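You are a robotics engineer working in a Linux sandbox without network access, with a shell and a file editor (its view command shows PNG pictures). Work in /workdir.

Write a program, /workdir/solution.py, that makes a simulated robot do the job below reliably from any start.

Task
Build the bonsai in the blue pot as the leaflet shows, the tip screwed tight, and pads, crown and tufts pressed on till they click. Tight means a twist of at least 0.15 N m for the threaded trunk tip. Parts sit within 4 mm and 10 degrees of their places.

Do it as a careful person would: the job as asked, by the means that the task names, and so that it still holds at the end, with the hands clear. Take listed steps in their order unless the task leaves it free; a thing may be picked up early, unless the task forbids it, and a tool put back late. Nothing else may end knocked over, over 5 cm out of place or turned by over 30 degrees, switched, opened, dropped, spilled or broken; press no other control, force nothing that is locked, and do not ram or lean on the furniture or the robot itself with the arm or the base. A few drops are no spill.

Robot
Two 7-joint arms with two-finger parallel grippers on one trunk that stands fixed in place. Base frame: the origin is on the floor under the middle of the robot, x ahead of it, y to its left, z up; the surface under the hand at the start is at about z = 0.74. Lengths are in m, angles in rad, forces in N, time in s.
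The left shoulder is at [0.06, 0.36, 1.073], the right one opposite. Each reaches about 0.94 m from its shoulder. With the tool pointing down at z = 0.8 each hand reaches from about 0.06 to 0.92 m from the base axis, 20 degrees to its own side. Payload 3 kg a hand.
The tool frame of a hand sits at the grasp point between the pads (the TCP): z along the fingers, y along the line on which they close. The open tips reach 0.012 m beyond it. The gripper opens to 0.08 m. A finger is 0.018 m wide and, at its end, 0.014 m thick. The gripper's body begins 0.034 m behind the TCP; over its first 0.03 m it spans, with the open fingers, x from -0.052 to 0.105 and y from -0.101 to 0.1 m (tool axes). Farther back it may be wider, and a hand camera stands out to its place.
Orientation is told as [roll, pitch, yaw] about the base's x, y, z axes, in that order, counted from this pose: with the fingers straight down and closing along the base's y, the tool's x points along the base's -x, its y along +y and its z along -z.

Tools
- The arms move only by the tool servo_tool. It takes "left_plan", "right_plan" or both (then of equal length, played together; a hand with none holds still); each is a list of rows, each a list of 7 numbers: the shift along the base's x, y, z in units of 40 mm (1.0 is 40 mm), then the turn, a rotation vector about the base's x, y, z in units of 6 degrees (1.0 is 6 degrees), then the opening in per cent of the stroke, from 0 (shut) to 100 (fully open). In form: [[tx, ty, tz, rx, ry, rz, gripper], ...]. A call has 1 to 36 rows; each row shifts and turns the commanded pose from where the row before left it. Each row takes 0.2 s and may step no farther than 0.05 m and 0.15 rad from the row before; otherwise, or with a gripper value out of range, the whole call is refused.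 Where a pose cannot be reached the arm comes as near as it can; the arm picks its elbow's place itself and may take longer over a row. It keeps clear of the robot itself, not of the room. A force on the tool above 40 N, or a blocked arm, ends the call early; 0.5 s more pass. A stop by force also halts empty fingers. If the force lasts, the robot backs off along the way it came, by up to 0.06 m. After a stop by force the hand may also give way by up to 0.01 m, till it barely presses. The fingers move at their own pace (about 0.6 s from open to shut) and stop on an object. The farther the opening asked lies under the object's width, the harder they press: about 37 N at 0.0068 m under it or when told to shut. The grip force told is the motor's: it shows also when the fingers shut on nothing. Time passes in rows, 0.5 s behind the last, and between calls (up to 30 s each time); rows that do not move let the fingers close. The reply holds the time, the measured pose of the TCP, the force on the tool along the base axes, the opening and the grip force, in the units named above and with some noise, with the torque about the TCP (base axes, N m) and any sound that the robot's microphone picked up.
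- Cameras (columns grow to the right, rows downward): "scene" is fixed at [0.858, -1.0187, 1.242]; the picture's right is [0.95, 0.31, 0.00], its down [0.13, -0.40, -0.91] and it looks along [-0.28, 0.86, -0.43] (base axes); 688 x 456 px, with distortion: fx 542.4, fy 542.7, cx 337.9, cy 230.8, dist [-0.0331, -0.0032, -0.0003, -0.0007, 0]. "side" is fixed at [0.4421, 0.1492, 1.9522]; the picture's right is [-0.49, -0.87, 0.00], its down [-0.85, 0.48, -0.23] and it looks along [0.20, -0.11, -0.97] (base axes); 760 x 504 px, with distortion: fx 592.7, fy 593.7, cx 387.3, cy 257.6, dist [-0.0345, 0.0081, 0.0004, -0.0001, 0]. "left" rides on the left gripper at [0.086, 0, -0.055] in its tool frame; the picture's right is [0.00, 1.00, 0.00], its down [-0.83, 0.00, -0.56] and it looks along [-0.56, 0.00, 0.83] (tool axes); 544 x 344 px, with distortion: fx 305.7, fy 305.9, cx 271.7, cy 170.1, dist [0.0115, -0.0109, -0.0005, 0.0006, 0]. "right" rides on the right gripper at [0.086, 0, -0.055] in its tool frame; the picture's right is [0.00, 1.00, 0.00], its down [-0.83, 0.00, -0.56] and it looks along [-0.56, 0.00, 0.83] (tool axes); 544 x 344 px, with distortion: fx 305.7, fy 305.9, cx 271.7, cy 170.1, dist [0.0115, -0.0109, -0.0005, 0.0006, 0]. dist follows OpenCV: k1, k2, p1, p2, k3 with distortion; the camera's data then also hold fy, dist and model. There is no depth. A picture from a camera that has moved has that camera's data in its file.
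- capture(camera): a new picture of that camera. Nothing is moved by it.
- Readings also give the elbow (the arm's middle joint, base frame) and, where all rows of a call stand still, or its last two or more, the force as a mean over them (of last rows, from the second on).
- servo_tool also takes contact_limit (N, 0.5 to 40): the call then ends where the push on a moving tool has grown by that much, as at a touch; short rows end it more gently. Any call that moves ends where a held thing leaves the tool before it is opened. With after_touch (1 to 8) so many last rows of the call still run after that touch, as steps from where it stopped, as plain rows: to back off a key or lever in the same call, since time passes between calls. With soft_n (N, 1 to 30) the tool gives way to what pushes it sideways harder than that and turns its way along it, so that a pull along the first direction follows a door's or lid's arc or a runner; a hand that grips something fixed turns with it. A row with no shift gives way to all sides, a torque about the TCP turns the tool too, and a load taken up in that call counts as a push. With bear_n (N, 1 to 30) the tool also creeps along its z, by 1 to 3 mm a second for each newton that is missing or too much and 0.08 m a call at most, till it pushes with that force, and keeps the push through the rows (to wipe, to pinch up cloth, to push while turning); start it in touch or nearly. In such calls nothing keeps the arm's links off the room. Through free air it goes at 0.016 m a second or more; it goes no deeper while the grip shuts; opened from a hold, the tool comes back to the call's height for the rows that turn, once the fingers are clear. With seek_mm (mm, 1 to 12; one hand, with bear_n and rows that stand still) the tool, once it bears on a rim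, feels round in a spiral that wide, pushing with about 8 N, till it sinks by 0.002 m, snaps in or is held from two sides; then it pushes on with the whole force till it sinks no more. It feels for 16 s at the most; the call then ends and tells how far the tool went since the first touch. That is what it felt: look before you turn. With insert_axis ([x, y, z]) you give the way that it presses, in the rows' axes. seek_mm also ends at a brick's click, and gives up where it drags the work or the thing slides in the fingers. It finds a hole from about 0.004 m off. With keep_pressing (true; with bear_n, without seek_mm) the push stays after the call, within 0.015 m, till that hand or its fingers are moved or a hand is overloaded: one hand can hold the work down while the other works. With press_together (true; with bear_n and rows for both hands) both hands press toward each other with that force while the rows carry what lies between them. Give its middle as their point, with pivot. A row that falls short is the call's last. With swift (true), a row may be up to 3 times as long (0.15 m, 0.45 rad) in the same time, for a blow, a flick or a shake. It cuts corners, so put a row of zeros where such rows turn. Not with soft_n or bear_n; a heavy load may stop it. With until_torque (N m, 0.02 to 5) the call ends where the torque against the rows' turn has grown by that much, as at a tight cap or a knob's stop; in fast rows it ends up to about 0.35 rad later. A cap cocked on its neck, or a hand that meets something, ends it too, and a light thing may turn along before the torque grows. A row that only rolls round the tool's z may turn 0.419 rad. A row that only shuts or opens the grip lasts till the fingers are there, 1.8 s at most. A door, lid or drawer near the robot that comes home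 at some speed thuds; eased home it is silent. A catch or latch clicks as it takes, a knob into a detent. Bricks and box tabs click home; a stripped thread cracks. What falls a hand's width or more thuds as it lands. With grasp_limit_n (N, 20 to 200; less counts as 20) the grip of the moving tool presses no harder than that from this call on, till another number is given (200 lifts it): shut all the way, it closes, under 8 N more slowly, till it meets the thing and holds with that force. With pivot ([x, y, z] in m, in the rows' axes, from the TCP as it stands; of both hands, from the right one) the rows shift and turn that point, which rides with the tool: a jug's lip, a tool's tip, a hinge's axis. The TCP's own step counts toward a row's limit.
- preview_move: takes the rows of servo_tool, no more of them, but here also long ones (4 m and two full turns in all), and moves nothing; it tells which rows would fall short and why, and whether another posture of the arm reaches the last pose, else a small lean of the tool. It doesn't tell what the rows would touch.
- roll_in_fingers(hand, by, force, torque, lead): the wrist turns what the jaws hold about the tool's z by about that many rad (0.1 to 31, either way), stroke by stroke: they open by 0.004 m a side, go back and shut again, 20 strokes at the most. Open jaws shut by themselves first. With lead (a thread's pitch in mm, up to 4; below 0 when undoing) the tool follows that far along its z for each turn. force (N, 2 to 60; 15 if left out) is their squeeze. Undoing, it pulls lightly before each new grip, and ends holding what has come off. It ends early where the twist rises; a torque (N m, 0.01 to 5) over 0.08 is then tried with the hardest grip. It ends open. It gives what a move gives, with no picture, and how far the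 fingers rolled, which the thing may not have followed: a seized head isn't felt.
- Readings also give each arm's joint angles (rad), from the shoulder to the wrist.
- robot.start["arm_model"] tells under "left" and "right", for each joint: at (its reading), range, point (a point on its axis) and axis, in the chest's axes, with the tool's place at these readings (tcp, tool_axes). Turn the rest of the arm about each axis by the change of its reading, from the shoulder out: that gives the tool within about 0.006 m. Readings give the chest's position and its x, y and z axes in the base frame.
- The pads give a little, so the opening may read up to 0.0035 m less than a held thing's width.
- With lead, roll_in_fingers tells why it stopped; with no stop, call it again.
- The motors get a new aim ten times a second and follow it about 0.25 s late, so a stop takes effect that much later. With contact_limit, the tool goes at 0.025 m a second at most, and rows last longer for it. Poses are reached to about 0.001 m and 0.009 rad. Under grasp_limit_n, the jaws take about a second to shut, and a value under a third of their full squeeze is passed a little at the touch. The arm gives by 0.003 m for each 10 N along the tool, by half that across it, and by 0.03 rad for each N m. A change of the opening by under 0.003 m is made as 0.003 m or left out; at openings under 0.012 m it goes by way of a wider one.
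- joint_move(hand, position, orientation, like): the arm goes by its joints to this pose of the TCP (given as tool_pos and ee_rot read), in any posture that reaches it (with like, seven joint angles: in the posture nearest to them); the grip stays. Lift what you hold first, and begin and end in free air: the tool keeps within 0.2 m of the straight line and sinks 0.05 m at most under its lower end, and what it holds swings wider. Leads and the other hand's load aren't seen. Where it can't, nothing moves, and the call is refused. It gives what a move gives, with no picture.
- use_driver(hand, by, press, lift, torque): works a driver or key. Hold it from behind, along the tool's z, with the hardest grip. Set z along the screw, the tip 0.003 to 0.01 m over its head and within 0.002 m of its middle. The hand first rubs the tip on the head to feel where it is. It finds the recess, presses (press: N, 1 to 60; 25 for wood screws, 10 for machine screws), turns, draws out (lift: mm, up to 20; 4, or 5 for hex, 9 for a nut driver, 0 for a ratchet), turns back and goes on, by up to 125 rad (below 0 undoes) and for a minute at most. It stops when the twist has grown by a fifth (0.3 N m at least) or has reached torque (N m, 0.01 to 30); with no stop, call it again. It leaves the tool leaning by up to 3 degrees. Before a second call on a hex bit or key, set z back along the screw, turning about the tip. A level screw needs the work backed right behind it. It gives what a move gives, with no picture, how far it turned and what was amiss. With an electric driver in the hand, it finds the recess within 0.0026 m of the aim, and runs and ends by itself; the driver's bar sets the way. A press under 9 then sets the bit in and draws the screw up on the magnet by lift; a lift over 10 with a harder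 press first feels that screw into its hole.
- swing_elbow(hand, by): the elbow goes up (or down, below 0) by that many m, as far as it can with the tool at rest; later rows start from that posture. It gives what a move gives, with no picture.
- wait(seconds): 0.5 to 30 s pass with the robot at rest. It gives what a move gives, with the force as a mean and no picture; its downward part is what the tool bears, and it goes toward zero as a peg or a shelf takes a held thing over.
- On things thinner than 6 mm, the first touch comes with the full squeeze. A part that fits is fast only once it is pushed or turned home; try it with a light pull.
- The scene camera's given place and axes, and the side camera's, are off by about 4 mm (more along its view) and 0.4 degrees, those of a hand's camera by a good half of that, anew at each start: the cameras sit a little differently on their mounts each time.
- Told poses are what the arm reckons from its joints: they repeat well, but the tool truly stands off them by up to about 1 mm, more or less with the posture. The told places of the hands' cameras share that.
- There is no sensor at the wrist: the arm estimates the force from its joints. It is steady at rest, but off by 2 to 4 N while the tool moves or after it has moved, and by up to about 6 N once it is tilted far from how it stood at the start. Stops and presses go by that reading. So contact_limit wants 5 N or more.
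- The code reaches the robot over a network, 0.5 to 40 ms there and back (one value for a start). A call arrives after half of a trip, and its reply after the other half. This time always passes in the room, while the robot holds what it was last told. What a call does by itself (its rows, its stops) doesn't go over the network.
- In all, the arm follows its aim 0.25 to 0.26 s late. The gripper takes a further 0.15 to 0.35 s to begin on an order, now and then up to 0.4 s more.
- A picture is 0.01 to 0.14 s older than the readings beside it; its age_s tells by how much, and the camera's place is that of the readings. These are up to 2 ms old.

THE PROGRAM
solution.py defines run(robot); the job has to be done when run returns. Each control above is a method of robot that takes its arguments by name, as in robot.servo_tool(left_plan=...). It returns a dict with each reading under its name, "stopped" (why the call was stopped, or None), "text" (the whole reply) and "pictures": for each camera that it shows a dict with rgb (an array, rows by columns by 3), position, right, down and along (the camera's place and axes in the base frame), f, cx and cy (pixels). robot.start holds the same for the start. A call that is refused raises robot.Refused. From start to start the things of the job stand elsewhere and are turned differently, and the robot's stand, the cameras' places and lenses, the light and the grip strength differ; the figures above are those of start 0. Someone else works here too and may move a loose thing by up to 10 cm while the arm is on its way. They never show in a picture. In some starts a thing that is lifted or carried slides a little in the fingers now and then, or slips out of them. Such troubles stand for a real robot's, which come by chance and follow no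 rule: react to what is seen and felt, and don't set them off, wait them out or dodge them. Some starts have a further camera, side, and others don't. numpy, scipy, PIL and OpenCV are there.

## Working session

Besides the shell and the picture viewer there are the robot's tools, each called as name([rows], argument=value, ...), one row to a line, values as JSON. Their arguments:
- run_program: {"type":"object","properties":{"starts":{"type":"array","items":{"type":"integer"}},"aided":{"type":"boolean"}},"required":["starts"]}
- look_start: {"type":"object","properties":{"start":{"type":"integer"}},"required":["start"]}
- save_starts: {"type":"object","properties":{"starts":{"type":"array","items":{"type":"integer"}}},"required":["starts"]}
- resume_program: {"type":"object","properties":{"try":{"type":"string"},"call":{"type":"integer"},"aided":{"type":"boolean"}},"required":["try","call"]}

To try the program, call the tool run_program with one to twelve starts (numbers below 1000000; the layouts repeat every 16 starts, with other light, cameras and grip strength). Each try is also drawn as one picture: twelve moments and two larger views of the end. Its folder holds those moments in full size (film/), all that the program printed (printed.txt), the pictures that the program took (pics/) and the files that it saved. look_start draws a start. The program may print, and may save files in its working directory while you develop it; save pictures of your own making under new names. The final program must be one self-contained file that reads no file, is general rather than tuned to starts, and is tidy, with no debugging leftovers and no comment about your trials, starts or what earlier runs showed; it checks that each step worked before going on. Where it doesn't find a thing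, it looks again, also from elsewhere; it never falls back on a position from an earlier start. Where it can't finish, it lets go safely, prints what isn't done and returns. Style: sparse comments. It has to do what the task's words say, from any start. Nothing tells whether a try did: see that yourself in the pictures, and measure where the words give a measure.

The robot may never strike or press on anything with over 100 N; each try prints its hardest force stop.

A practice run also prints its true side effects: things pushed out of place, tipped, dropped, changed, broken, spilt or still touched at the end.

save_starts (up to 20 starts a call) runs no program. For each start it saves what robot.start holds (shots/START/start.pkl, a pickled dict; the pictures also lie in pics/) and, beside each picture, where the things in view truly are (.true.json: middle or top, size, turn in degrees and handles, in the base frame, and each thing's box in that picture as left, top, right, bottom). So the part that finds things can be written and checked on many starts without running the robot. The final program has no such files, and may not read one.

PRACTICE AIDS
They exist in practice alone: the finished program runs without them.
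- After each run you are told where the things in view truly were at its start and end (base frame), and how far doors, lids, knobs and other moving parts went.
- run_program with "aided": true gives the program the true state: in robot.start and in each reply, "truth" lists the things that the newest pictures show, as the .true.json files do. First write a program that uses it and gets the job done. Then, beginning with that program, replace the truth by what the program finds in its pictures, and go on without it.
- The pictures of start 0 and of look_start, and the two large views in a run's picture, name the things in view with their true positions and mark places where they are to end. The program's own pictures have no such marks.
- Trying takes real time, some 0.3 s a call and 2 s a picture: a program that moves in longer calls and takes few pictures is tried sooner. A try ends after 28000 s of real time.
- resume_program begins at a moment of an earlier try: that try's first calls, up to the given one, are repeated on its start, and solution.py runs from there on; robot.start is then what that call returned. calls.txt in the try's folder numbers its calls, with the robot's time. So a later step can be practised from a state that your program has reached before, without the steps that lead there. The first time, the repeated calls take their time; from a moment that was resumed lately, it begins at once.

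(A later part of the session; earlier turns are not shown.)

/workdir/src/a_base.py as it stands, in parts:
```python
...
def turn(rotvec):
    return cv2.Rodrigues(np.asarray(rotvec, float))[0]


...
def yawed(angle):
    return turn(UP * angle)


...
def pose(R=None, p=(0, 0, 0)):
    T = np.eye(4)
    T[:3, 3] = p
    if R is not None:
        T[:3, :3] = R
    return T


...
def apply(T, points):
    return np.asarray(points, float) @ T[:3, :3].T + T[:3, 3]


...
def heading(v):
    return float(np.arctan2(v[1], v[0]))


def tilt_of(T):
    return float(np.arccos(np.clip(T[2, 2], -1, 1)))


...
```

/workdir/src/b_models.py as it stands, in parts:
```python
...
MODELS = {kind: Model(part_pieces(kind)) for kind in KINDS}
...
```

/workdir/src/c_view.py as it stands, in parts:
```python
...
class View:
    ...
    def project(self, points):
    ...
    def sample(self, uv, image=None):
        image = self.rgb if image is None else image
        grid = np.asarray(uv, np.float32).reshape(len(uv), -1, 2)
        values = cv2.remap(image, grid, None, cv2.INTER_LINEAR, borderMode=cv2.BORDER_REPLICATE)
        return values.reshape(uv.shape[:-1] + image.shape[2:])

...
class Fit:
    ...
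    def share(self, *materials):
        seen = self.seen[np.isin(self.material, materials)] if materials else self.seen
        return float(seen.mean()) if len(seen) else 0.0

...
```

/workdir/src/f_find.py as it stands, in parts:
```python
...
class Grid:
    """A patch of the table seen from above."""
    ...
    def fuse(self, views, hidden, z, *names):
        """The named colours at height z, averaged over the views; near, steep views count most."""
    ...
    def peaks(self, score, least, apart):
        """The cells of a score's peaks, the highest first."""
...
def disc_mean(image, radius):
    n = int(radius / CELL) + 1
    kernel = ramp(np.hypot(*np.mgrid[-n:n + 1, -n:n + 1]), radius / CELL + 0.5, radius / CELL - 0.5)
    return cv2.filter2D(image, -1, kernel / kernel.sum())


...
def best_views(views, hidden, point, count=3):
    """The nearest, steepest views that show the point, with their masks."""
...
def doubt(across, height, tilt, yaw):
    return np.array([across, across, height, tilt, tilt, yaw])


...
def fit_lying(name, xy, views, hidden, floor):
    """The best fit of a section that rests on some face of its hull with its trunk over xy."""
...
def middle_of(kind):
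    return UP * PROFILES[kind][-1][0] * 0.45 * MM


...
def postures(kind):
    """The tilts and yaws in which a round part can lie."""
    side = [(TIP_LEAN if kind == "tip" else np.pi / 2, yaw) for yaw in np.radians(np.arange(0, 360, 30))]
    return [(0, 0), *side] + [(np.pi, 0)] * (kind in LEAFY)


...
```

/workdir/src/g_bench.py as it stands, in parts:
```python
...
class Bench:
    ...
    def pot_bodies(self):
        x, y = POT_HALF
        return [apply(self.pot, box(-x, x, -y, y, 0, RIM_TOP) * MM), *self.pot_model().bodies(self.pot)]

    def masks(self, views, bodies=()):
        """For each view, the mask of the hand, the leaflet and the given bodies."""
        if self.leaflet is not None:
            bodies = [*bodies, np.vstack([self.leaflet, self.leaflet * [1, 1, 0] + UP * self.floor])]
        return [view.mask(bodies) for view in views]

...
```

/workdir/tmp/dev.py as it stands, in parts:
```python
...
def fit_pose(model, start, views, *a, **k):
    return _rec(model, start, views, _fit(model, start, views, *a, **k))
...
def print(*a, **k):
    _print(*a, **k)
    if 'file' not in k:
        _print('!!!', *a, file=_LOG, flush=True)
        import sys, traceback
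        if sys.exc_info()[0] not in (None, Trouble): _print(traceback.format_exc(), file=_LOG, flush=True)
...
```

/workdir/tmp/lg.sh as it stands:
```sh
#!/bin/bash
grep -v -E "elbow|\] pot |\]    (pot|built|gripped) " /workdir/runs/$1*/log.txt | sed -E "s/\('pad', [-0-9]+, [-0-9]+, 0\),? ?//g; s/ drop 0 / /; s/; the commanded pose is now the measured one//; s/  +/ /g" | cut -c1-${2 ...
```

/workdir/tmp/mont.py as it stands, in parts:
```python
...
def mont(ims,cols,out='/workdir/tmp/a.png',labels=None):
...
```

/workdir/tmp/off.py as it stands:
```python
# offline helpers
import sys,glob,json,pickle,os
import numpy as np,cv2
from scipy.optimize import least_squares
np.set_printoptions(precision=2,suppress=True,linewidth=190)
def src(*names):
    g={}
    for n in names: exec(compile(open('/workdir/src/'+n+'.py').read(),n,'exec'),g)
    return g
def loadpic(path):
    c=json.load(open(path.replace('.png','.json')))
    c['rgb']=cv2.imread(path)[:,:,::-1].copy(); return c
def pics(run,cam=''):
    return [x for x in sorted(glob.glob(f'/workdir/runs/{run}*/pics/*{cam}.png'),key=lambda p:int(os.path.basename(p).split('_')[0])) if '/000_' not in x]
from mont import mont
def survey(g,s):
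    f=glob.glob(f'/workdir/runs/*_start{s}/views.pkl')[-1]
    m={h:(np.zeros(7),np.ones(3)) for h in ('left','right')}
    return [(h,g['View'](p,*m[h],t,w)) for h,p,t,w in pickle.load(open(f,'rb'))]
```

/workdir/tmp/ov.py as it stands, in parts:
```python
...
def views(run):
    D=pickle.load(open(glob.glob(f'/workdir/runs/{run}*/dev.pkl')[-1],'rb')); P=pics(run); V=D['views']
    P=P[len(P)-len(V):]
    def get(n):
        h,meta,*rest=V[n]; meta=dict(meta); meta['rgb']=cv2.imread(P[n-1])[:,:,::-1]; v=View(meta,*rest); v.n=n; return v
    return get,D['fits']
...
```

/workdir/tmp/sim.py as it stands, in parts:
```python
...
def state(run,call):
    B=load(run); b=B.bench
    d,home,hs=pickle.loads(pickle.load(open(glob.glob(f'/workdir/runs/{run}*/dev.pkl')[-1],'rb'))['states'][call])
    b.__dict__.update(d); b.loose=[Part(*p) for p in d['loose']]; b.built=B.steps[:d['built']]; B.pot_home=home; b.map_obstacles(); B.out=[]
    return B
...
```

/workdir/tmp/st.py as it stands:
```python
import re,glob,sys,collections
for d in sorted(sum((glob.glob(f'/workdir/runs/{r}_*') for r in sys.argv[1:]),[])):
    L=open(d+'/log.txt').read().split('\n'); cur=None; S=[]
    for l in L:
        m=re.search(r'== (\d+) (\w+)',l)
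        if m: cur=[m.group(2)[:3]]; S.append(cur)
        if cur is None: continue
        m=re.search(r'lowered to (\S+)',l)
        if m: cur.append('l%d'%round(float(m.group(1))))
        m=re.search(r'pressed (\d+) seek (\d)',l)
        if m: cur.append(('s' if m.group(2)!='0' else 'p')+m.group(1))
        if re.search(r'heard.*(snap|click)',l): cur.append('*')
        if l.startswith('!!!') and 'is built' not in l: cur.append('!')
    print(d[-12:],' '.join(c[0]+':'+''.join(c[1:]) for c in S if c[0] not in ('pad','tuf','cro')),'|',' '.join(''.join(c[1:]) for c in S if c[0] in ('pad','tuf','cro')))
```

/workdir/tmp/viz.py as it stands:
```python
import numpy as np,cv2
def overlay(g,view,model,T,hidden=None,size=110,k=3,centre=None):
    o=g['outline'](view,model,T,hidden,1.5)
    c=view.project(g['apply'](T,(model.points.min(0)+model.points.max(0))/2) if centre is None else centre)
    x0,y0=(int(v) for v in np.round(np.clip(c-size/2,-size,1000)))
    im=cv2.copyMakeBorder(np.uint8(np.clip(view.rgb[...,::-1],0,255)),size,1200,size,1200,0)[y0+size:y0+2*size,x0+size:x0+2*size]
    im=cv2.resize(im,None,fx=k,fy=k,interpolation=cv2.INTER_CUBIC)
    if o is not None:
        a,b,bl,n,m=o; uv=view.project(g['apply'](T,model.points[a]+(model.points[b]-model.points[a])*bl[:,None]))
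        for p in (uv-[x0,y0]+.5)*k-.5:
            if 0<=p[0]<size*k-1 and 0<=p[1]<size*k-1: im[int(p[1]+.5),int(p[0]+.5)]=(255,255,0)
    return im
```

```bash
cd /workdir; tmp/lg.sh 049 200 | grep -v -E "perched|loose|shift_pot|make_room" | sed -n '/^\[1391/,$p' | head -70; grep -E "built .*share" runs/049_start103/log.txt | head -5 | cut -c1-200; cat tmp/ov.py | head -40
```

```text
[1391|290|c629] >> move_aside ('tip', array([716.8, 111.7]))
[1391|296|c629] plan tip left cost 2.03 lean 100 w 31 at [3.5 0.2 4.4] from [720.3 123.4 758.1] z[-0.13, -0.04, -0.99] h-124.1 to [379.3 -58.2 757.9] z[-0.13, 0.22, -0.97] h120.0
[1424|296|c632] part [157] [ 0.8 -0.2 -0.7]mm [ 2.4 -0.1 3.5]deg share 0.90 n80 last 0.90 n80
[1426|296|c634] part [157, 158] [ 0.3 -1.6 0.6]mm [ 5.9 -0.3 1.2]deg share 0.87 n197 last 0.88 n113
[1434|296|c641] took tip w 0.0276 grip 25.1
[1542|320|c695] == 0 large rock
[1542|323|c695] plan large rock right cost 0.74 lean 15 w 36 at [0. 0. 7.5] from [826.1 -73.6 766.5] z[0.23, 0.11, -0.97] h-154.8 to [560. -52.7 804.1] z[-0.17, 0.2, -0.97] h-50.0
[1570|323|c701] part [179] [-1.2 0.9 0.1]mm [-0. 0. -0.]deg share 0.67 n84 last 0.67 n84
[1573|323|c704] part [179, 180] [ 0.1 -0.3 0.3]mm [-0. 0. 0.]deg share 0.60 n199 last 0.55 n115
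[1581|323|c710] took large rock w 0.0331 grip 24.8
[1587|324|c713] held [181] [-0.6 0.6 1.1]mm [ 0. 0.1 -0. ]deg share 0.54 n83 last 0.54 n83
[1587|324|c713] held [181] [ 1.6 -0.8 2.6]mm [-0.1 -0.6 0. ]deg share 0.55 n71 last 0.55 n71
[1588|324|c715] held [182] [0.6 0.8 0.3]mm [ 0.1 -0.5 -0. ]deg share 0.63 n84 last 0.63 n84
[1588|324|c715] held [182] [1.9 0.8 5.1]mm [ 0.1 -0.5 -0. ]deg share 0.63 n84 last 0.63 n84
[1595|324|c721] lowered to 4.6 (asked -2) off [-0.4 0.3 4.6]mm [-0.2 -0.3 -0.1]deg F [-2.7, -0.4, 0.1] w 0.0329
[1596|324|c723] held [183] [0.4 0.3 0.8]mm [ 0.1 -0.1 -0. ]deg share 0.70 n84 last 0.70 n84
[1600|324|c727] lowered to 5.1 (asked -2) off [ 2.4 -0.2 5.1]mm [ 0. 0.3 -0.1]deg F [-0.4, 0.1, -0.1] w 0.0329
[1601|324|c729] held [184] [0.2 0.3 0.7]mm [ 0.1 0.1 -0. ]deg share 0.75 n83 last 0.75 n83
[1606|324|c733] lowered to 4.1 (asked -2) off [0.8 1.6 4.1]mm [ 0.1 -0.3 0. ]deg F [-2.4, 1.4, 0.4] w 0.0329
[1607|324|c735] held [185] [0.1 0.4 0.9]mm [ 0.1 0.3 -0. ]deg share 0.76 n84 last 0.76 n84
[1610|324|c738] lowered to 4.3 (asked -2) off [2.1 3.2 4.3]mm [-0.2 0.3 0.1]deg F [-2.2, 1.2, 2.6] w 0.0329
[1611|324|c740] held [186] [-0.1 0.3 1. ]mm [ 0.1 0.4 -0. ]deg share 0.70 n84 last 0.70 n84
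[1615|324|c743] lowered to 3.9 (asked -2) off [-0.8 1.1 3.9]mm [ 0.1 -0.3 0.1]deg F [-1.6, 1.5, 1.8] w 0.0329
[1616|324|c745] held [187] [-0.3 0.3 1.2]mm [ 0.1 0.3 -0. ]deg share 0.73 n83 last 0.73 n83
[1619|324|c747] lowered to 2.8 (asked -2) off [-2. 3.2 2.8]mm [-0.1 0.2 -0.4]deg F [-1.0, 0.3, -0.9] w 0.0329
[1622|324|c749] >> confirm 
[1622|324|c750] == 1 medium rock
[1622|335|c750] plan medium rock right cost 0.78 lean -0 w 28 at [0. 0. 7.5] from [445.4 36.4 762.8] z[-0.0, -0.0, -1.0] h-176.3 to [620.3 -58.9 800.3] z[0.0, 0.0, -1.0] h-90.0
[1640|335|c753] part [189] [ 3.7 -0.4 0.1]mm [-0. 0. -0.]deg share 0.91 n57 last 0.91 n57
[1642|335|c757] part [189, 190] [ 0.4 -0.2 0.2]mm [ 0. 0. -0.]deg share 0.85 n140 last 0.81 n83
[1650|335|c763] took medium rock w 0.0251 grip 25.0
[1656|336|c766] held [191] [ 2.7 0.1 -1.4]mm [0.1 0.3 0. ]deg share 1.00 n70 last 1.00 n70
[1657|336|c768] held [192] [ 3. -0. -1.6]mm [0. 0.4 0. ]deg share 1.00 n71 last 1.00 n71
[1664|336|c774] lowered to -1.6 (asked -2) off [-0.2 0.7 -1.6]mm [-0.3 0.1 -0.3]deg F [-0.6, -1.0, 1.5] w 0.0251
[1667|336|c776] >> confirm 
[1667|336|c777] == 2 small rock
[1667|351|c777] plan small rock left cost 1.30 lean -0 w 22 at [0. 0. 7.5] from [444.4 -57.4 760.8] z[0.0, -0.0, -1.0] h167.9 to [553.6 85.9 798.3] z[-0.0, 0.0, -1.0] h130.0
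[1692|352|c780] part [194] [-1.8 0.4 0. ]mm [-0. 0. 0.]deg share 0.78 n46 last 0.78 n46
[1695|352|c784] part [194, 195] [ 0.2 -0.4 0.1]mm [-0. 0. -0.]deg share 0.88 n112 last 0.95 n66
[1702|352|c789] took small rock w 0.02 grip 24.9
[1704|352|c791] held [196] [ 1.2 0.2 -1.4]mm [0. 0.3 0. ]deg share 0.96 n48 last 0.96 n48
[1708|352|c795] held [197] [ 1.4 0.1 -1.3]mm [ 0. 0.5 -0. ]deg share 1.00 n49 last 1.00 n49
[1711|352|c798] lowered to -0.3 (asked -2) off [ 0. -0.5 -0.3]mm [-0.3 0.2 -0.3]deg F [-1.3, 3.0, 3.7] w 0.02
[1714|352|c800] >> confirm 
[1714|352|c801] == 3 tuft
[1714|354|c801] plan tuft left cost 1.23 lean -8 w 28 at [0. 0. 7.5] from [753.2 63.3 756.8] z[-0.09, -0.11, -0.99] h-130.0 to [551. -9.9 803.1] z[0.07, 0.12, -0.99] h60.0
[1723|354|c804] part [199] [ 1.3 -1.2 0. ]mm [-0. 0. -0.]deg share 1.00 n54 last 1.00 n54
[1724|354|c806] part [199, 200] [0.2 0.1 0. ]mm [0. 0. 0.]deg share 0.98 n131 last 0.97 n77
[1732|354|c812] took tuft w 0.026 grip 24.6
[1742|355|c816] held [201] [ 0.5 -0.2 0.2]mm [-0. -0.4 -0. ]deg share 1.00 n59 last 1.00 n59
[1744|355|c819] held [202] [ 0.7 -0.1 0.3]mm [-0. -0.6 0. ]deg share 1.00 n59 last 1.00 n59
[1748|355|c821] lowered to 0.1 (asked -2) off [-0.1 -0.5 0.1]mm [ 0.1 -0.2 -0.1]deg F [-3.3, 0.6, 6.3] w 0.026
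[1748|355|c822] left stopped: None | heard snap F [-8.5, 5.3, 20.1] w 0.026 z 0.8026 []
[1750|355|c822] pressed 19 seek 0 off [-0.2 -0.8 -1.1]mm [ 0.1 -0.2 0.2]deg F [-8.5, 5.3, 20.1] w 0.026
[1754|355|c824] == 4 tuft
[1754|359|c824] plan tuft right cost 0.90 lean -0 w 28 at [0. 0. 7.5] from [ 490. -192.5 756.8] z[0.0, 0.0, -1.0] h-170.0 to [550.3 51. 803.1] z[0.0, 0.0, -1.0] h-70.0
[1767|359|c827] part [203] [-0.1 -0.5 0. ]mm [-0. -0. -0.]deg share 1.00 n57 last 1.00 n57
[1769|359|c830] part [203, 204] [ 0.1 -0.1 0. ]mm [-0. -0. -0.]deg share 1.00 n136 last 1.00 n79
[1777|359|c836] took tuft w 0.0262 grip 24.7
[1785|360|c840] held [205] [ 2.3 -0.1 1.6]mm [-0. -0.6 0. ]deg share 0.97 n58 last 0.97 n58
[1787|360|c843] held [206] [ 0.4 -0.4 -0.5]mm [-0. -0.3 -0. ]deg share 1.00 n59 last 1.00 n59
[1791|360|c846] lowered to 10.7 (asked -2) off [ 0.6 -0.5 10.7]mm [-0.2 -0.2 0.3]deg F [-0.8, 0.8, 2.1] w 0.026
[1791|360|c847] right stopped: stopped in row 3 (right hand): the force on the tool passed its limit at 40 N (the readings are from after the stop); the commanded pose is now the me | heard None F [-2
[1798|360|c847] pressed 19 seek 6 off [-1.9 4.5 10. ]mm [-0.2 -0. -0.4]deg F [-2.4, 0.0, 2.0] w 0.026
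[1798|360|c848] right stopped: stopped in row 3 (right hand): it sank and bears again, or is held from two sides | heard None F [-3.1, -0.8, 3.7] w 0.026 z 0.8066 [(' first touch', [-0.0067, 0.0068, -
[1811|360|c848] pressed 24 seek 6 off [-8.5 11.1 1.7]mm [ 0. -1.1 -3. ]deg F [-3.1, -0.8, 3.7] w 0.026
[1813|360|c849] pressed 29 seek 0 off [-7.8 11.6 0.2]mm [ 0.5 -2. -3.3]deg F [-13.6, -10.8, 30.0] w 0.026
[1817|360|c852] == 5 red section
!!! red section: no red was found
[1908|384|c903] == 5 red section
[1622|324|c750]    built [188] [-0.2 -0.   0.3]mm [ 0. -0. -0.]deg share 0.64 n73 last 0.64 n73
[1667|336|c777]    built [193] [-0.4  0.4  0.5]mm [ 0. -0.  0.]deg share 0.97 n73 last 0.97 n73
[1714|352|c801]    built [198] [0.3 0.1 1.2]mm [-0.  0.  0.]deg share 0.98 n60 last 0.98 n60
[1908|376|c903]    built [219, 220, 221, 222, 223, 224, 225, 226] [-2.6 -5.2 12.1]mm [ 0.  -0.1  2.2]deg share 0.10 n1647 last 0.10 n166
[2012|400|c951]    built [239, 240, 241, 242, 243, 244, 245, 246] [-3.  -4.5  7.2]mm [ 0.  -0.   1.1]deg share 0.11 n1609 last 0.08 n165
# ov.py size k cols run [tag:]n ... : overlay the last fit (with that tag) that ends with view n
from off import *
from viz import overlay
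g=src('a_base','b_models','c_view','d_arm','e_hand','f_find','g_bench','h_plan'); globals().update(g)
def views(run):
    D=pickle.load(open(glob.glob(f'/workdir/runs/{run}*/dev.pkl')[-1],'rb')); P=pics(run); V=D['views']
    P=P[len(P)-len(V):]
    def get(n):
        h,meta,*rest=V[n]; meta=dict(meta); meta['rgb']=cv2.imread(P[n-1])[:,:,::-1]; v=View(meta,*rest); v.n=n; return v
    return get,D['fits']
def model(pts,pieces):
    m=Model.__new__(Model); m.points,m.pieces=pts.astype(float),pieces; return m
if __name__=='__main__':
  ims=[];lab=[]; size=int(sys.argv[1]); k=int(sys.argv[2]); cols=int(sys.argv[3])
  for a in sys.argv[4:]:
    if 'start' in a: get,fits=views(a); continue
    t,_,n=a.rpartition(':'); n=int(n); v=get(n)
    if t=='raw': ims.append(np.uint8(v.rgb[...,::-1])); lab.append(a); continue
    tag,ns,pts,pieces,start,T=[f for f in fits if f[1][-1]==n and (not t or f[0]==t)][-1]
    v=v.from_tool() if tag=='held' else v
    if size: ims.append(overlay(g,v,model(pts,pieces),T,None,size,k,apply(T,[0,0,.015])))
    else: ims.append(overlay(g,v,model(pts,pieces),T,None,544,k,v.camera[:3,3]+v.rays([[272,272]])[0])[:344*k])
    lab.append(f'{tag} {n}')
  mont(ims,cols,labels=lab)
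```

```bash
cd /workdir/tmp; cat > q49.py <<'E'
from ov import *
get,f=views('049_start103')
def crop(n,p,s=130,k=2):
    v=get(n); u=v.project(np.array(p)).astype(int); im=np.uint8(v.rgb[...,::-1]); im=cv2.copyMakeBorder(im,s,s,s,s,0)
    u=np.clip(u,0,v.size); return cv2.resize(im[u[1]+s//2:u[1]+s//2+s,u[0]+s//2:u[0]+s//2+s],(260,260),interpolation=cv2.INTER_CUBIC)
ims=[crop(n,[.836,-.058,.757],100) for n in (33,35)]+[crop(n,[.828,-.073,.757],100) for n in (61,62,63)]
ims+=[crop(n,[.62,-.52,.75],200) for n in (19,20,21)]+[crop(n,[.46,-.55,.75],200) for n in (19,20)]
ims+=[crop(188,[.56,-.053,.8],150),crop(193,[.56,-.053,.8],150),crop(204,[.49,-.193,.75],100)]
v=get(40); ims.append(cv2.resize(np.uint8(v.rgb[...,::-1])[:,100:444],(260,260))); v=get(135); ims.append(cv2.resize(np.uint8(v.rgb[...,::-1])[:,100:444],(260,260)))
mont(ims,5)
E
python3 q49.py; python3 st.py 047 | tail -20
```

```text
047_start114 lar:l-1 med:l-1 sma:l0 red:l37 yel:l8 blu:l1 whi:l9 ora:l23s9l0 tip:l10s8 | l1p19*p24 l11*s19 l1*p19 l0*p19 l9*s19 l7*s19 l1*p19 l1*p19 l2*p19 l6s19*p24 ! l8*s19
047_start115 lar:l1 med:l-1 sma:l0 red:l33 yel:l11 blu:l47 whi:l49s9l13 ora:l1 tip:l6 | l6*s19 l6*s19 l6*s19 l1*p19 l0*p19 l2*p19 l1*p19 l5s19*p24 l1*p19 l1*p19 l7*s19
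047_start116 lar:l0 med:l-1 sma:l0 red:l34 yel:l8 blu:l1 whi:l23 ora:l0 tip:l3 | l8*s19 l9*s19 l1*p19 l1*p19 l1*p19 l2*p19 l1*p19 l0*p19 l7*s19 l8*s19 l8*s19
047_start117 lar:l-1 med:l4l6l5l0 sma:l-1 red:l37 yel:l68 blu:l44 whi:l49s9l10 ora:l1 tip:l2 | l1*p19 l7*s19 l0*p19 ! l1*p19 l1*p19 l1*p19 l1p19*p24 l0*p19 l9*s19 l1*p19 l7*s19
047_start118 lar:l0 med:l-1 sma:l-1 red:l97 yel:l7 blu:l44 whi:l22 ora:l23s9l0 tip:l5 | l1*p19 l8*s19 l6*s19 l6*s19 ! l7*s19 l1*p19 l0*p19 l1*p19 l8*s19 l6*s19 l6*s19
047_start119 lar:l-1 med:l-1 sma:l0 red:l33 yel:l7 blu:! blu:l47 whi:l16 ora:l0 tip:l4 | l1*p19 l8*s19 l1*p19 l7*s19 ! l9*s19 l7*s19 l1*p19 l7s19*p24 l9*s19 l2*p19 l6*s19
047_start120 lar:l-1 med:l-1 sma:l-1 red:l38 yel:l7 blu:l46 whi:l19 ora:l24s9l1 tip:l10s8 | l0p19*p24 l0p19*p24 l2*p19 l0p19*p24 l1*p19 l10*s19 l1*p19 l2*p19 l1*p19 l6*s19 l6*s19
047_start121 lar:l-1 med:! med:l0 sma:l-1 red:l36 yel:l11 blu:l39 whi:l18 ora:l1 tip:l12s8 | l0*p19 l0p19*p24 l0p19*p24 l0*p19 l0*p19 l6*s19 l1*p19 l0*p19 l8*s19 l1*p19 l1*p19
047_start122 lar:l7! lar:l-1 med:l-1 sma:! sma:l1 red:l36 yel:l67 blu:l45 whi:l48s9l10 ora:l1 tip:! tip:l13s8 | l0*p19 l1*p19 l1*p19 l0*p19 l0*p19 l8*s19 l1*p19 l1*p19 l1*p19 l7*s19 l1*p19
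047_start123 lar:l2 med:l-1 sma:l-1 red:l36 yel:l8 blu:l47 whi:l22 ora:l0 tip:l7 | l6*s19 l7*s19 l7*s19 l2*p19 l2p19*p24 l8*s19 l8*s19 l1*p19 l2*p19 l6s19*p24 l8*s19
047_start124 lar:l0 med:l-1 sma:l-1 red:l126s9l40 yel:l100s9l7 blu:l75s9l29 whi:l20 ora:l1 tip:l12s8 | l7*s19 l7*s19 l2*p19 l8*s19 l7*s19 l2*p19 l1*p19 l7*s19 l2*p19 l9*s19 l9*s19
047_start125 lar:l-1 med:l-2 sma:l-1 red:l35 yel:l73 blu:l45 whi:l20 ora:l0 tip:l10s8 | l8*s19 l9*s19 l2*p19 l1*p19 l2*p19 l2*p19 l2p19*p24 l3*p19 l6s19*p24 ! l6*s19 l8*s19
```

View /workdir/tmp/a.png

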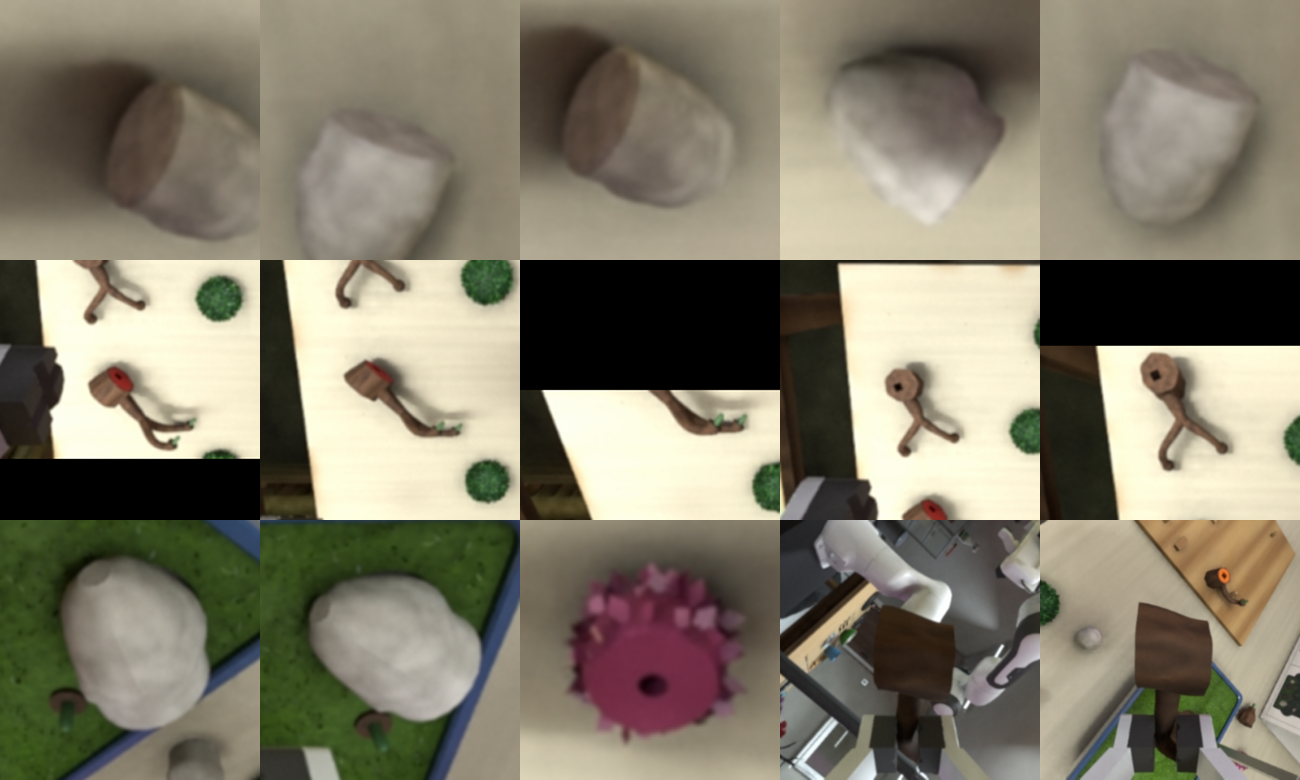

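```bash
cd /workdir/tmp; cat > q50.py <<'E'
from ov import *
from sim import state,Counter
import sim,time
G=sim.g
get,f=views('049_start103')
def vs(ns):
    V=[G['View'].__new__(G['View']) for _ in ns]
    for v,n in zip(V,ns): v.__dict__.update(get(n).__dict__)
    return V
B=state('049_start103',234); b=B.bench
if __name__=='__main__':
    V=vs(range(13,33)); hidden=b.masks(V,b.pot_bodies()); grid=Grid(b.table[0]-.005,b.table[1]-.01); print(b.table)
    bark,=grid.fuse(V,hidden,b.floor+.014,'bark'); sc=disc_mean(bark,.011)-disc_mean(bark,.035)
    print([(*(grid.xy[c]*1e3).round().tolist(),round(float(sc[c]),2)) for c in grid.peaks(sc,.1,.025)])
    for k,xy in (('red',(.615,-.545)),('blue',(.448,-.56))):
        near=best_views(V,hidden,np.r_[xy,b.floor]); t=time.time(); fit=fit_lying(k,np.array(xy),*near,b.floor); print(k,[v.n for v in near[0]],fit.share(),np.degrees(tilt_of(fit.T)),fit.T[:3,3],time.time()-t)
        v=near[0][0]; uv=v.project(apply(fit.T,[[0,0,.0],[0,.008,.0],[0,0,.012]])); print([v.sample(uv,c).round(2).tolist() for c in v.colour])
    for ns,mid in (((33,34,35),(.836,-.058,.757)),((61,62,63),(.83,-.068,.757))):
        V=vs(ns); hidden=b.masks(V,b.pot_bodies()); kind='large rock'; out=[]
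        for tilt,yaw in postures(kind):
            R = yawed(yaw) @ turn([0, tilt, 0])
            fit = fit_pose(MODELS[kind], pose(R, np.array(mid) - R @ middle_of(kind)), V, doubt(0.006, 0.006, 0.06, 0.2),(12, 9, 6, 4, 3), hidden)
            out.append((round(fit.share(),2),round(np.degrees(tilt_of(fit.T))),round(np.degrees(heading(fit.T[:3,2])))))
        print(out)
E
python3 q50.py; cd ..; for k in large medium small; do echo $k $(cat runs/04[127]*/log.txt | grep -E "==|   built" | grep -A1 "== . $k rock" | grep built | sed -E 's/.*share ([0-9.]+).*/\1/' | sort | tr '\n' ' '); done; python3 tmp/st.py 039 041 042 047 | tr '|' '\n' | grep -E "^ l" | tr ' ' '\n' | grep -E "^l" | grep -v '\*' | sort | uniq -c
```

```text
(array([ 0.33, -0.62]), array([1.03, 0.66]))
[(368.0, -625.0, 0.74), (718.0, 120.0, 0.72), (458.0, 477.0, 0.63), (725.0, -625.0, 0.62), (1020.0, 212.0, 0.61), (768.0, -625.0, 0.6), (850.0, -625.0, 0.58), (545.0, -218.0, 0.57), (430.0, 520.0, 0.55), (825.0, -625.0, 0.55), (1020.0, 170.0, 0.53), (563.0, 242.0, 0.53), (513.0, 235.0, 0.51), (888.0, -625.0, 0.49), (800.0, -625.0, 0.48), (700.0, -625.0, 0.45)]
red [20, 19, 30] 0.7 96.60107443690575 [ 0.61 -0.55  0.76] 0.30718421936035156
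[[0.2199999988079071, 0.20000000298023224, 0.23000000417232513], [-0.09000000357627869, -0.09000000357627869, -0.10000000149011612], [0.8500000238418579, 0.7900000214576721, 0.7900000214576721]]
blue [20, 19, 30] 0.26512968299711814 174.04898356375028 [ 0.45 -0.56  0.77] 0.29110145568847656
[[0.3199999928474426, 0.23999999463558197, 0.23999999463558197], [-0.2199999988079071, -0.12999999523162842, -0.10000000149011612], [0.3199999928474426, 0.7099999785423279, 0.5899999737739563]]
[(0.21, 1, 168), (0.15, 90, 6), (0.32, 90, 48), (0.33, 90, 52), (0.23, 91, 80), (0.2, 91, 124), (0.21, 88, 157), (0.23, 89, -168), (0.25, 90, -145), (0.42, 91, -119), (0.29, 90, -100), (0.21, 90, -51), (0.14, 91, -21)]
[(0.49, 3, -106), (0.39, 90, 16), (0.43, 91, 45), (0.46, 92, 57), (0.47, 90, 87), (0.37, 90, 119), (0.39, 85, 152), (0.37, 91, -174), (0.51, 92, -136), (0.52, 94, -117), (0.49, 86, -108), (0.41, 91, -71), (0.42, 88, -27)]
large 0.78 0.78 0.78 0.80 0.84 0.84 0.84 0.85 0.87 0.88 0.88 0.89 0.89 0.89 0.90 0.91 0.91 0.92 0.92 0.92 0.93 0.94 0.95 0.95 0.98
medium 0.73 0.77 0.78 0.80 0.82 0.85 0.86 0.87 0.88 0.89 0.90 0.90 0.91 0.92 0.93 0.93 0.94 0.95 0.95 0.95 0.96 0.96 1.00 1.00 1.00
small 0.83 0.84 0.85 0.86 0.87 0.87 0.90 0.91 0.93 0.95 0.95 0.95 0.97 0.97 0.97 0.97 0.98 0.98 0.98 1.00 1.00 1.00 1.00 1.00 1.00
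      1 l0p19p24p29
```

```bash
cd /workdir/tmp; python3 ov.py 0 1 2 049_start103 held:40 held:135 part:38 part:39
```

```text
(no output)
```

View /workdir/tmp/a.png

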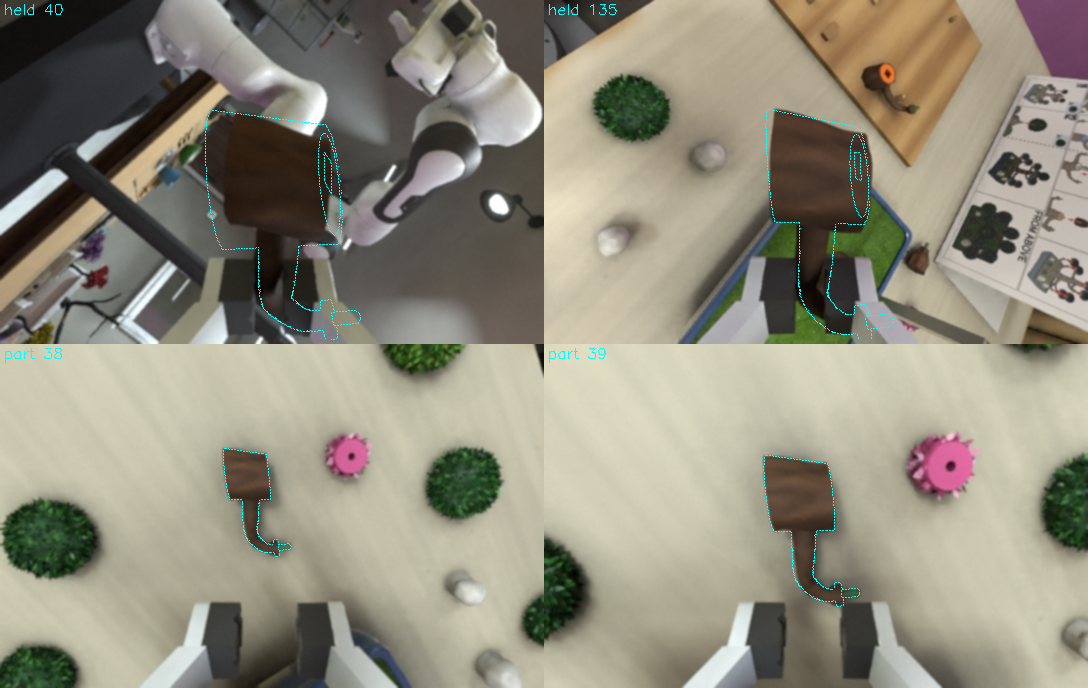

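```bash
cd /workdir/tmp; cat > q51.py <<'E'
from q50 import *
from viz import overlay
ims=[]
for ns,mid in (((33,34,35),(.836,-.058,.757)),((61,62,63),(.83,-.068,.757))):
    V=vs(ns); hidden=b.masks(V,b.pot_bodies()); kind='large rock'
    for tl,sp in ((90,.06),(100,.15),(110,.15)):
        R = yawed(np.radians(-120)) @ turn([0, np.radians(tl), 0])
        fit = fit_pose(MODELS[kind], pose(R, np.array(mid) - R @ middle_of(kind)), V, doubt(0.006, 0.006, sp, 0.3),(12, 9, 6, 4, 3), hidden)
        print(round(fit.share(),2),round(np.degrees(tilt_of(fit.T))),round(np.degrees(heading(fit.T[:3,2]))),(apply(fit.T,middle_of(kind))*1e3).round())
    ims+=[overlay(G,v,MODELS[kind],fit.T,None,100,3,np.array(mid)) for v in V]
mont(ims,3)
E
python3 q51.py
```

```text
0.43 91 -120 [829. -69. 757.]
0.44 103 -122 [828. -70. 755.]
0.42 111 -124 [829. -69. 755.]
0.52 94 -117 [826. -74. 756.]
0.67 108 -121 [827. -74. 757.]
0.69 109 -121 [827. -74. 758.]
```

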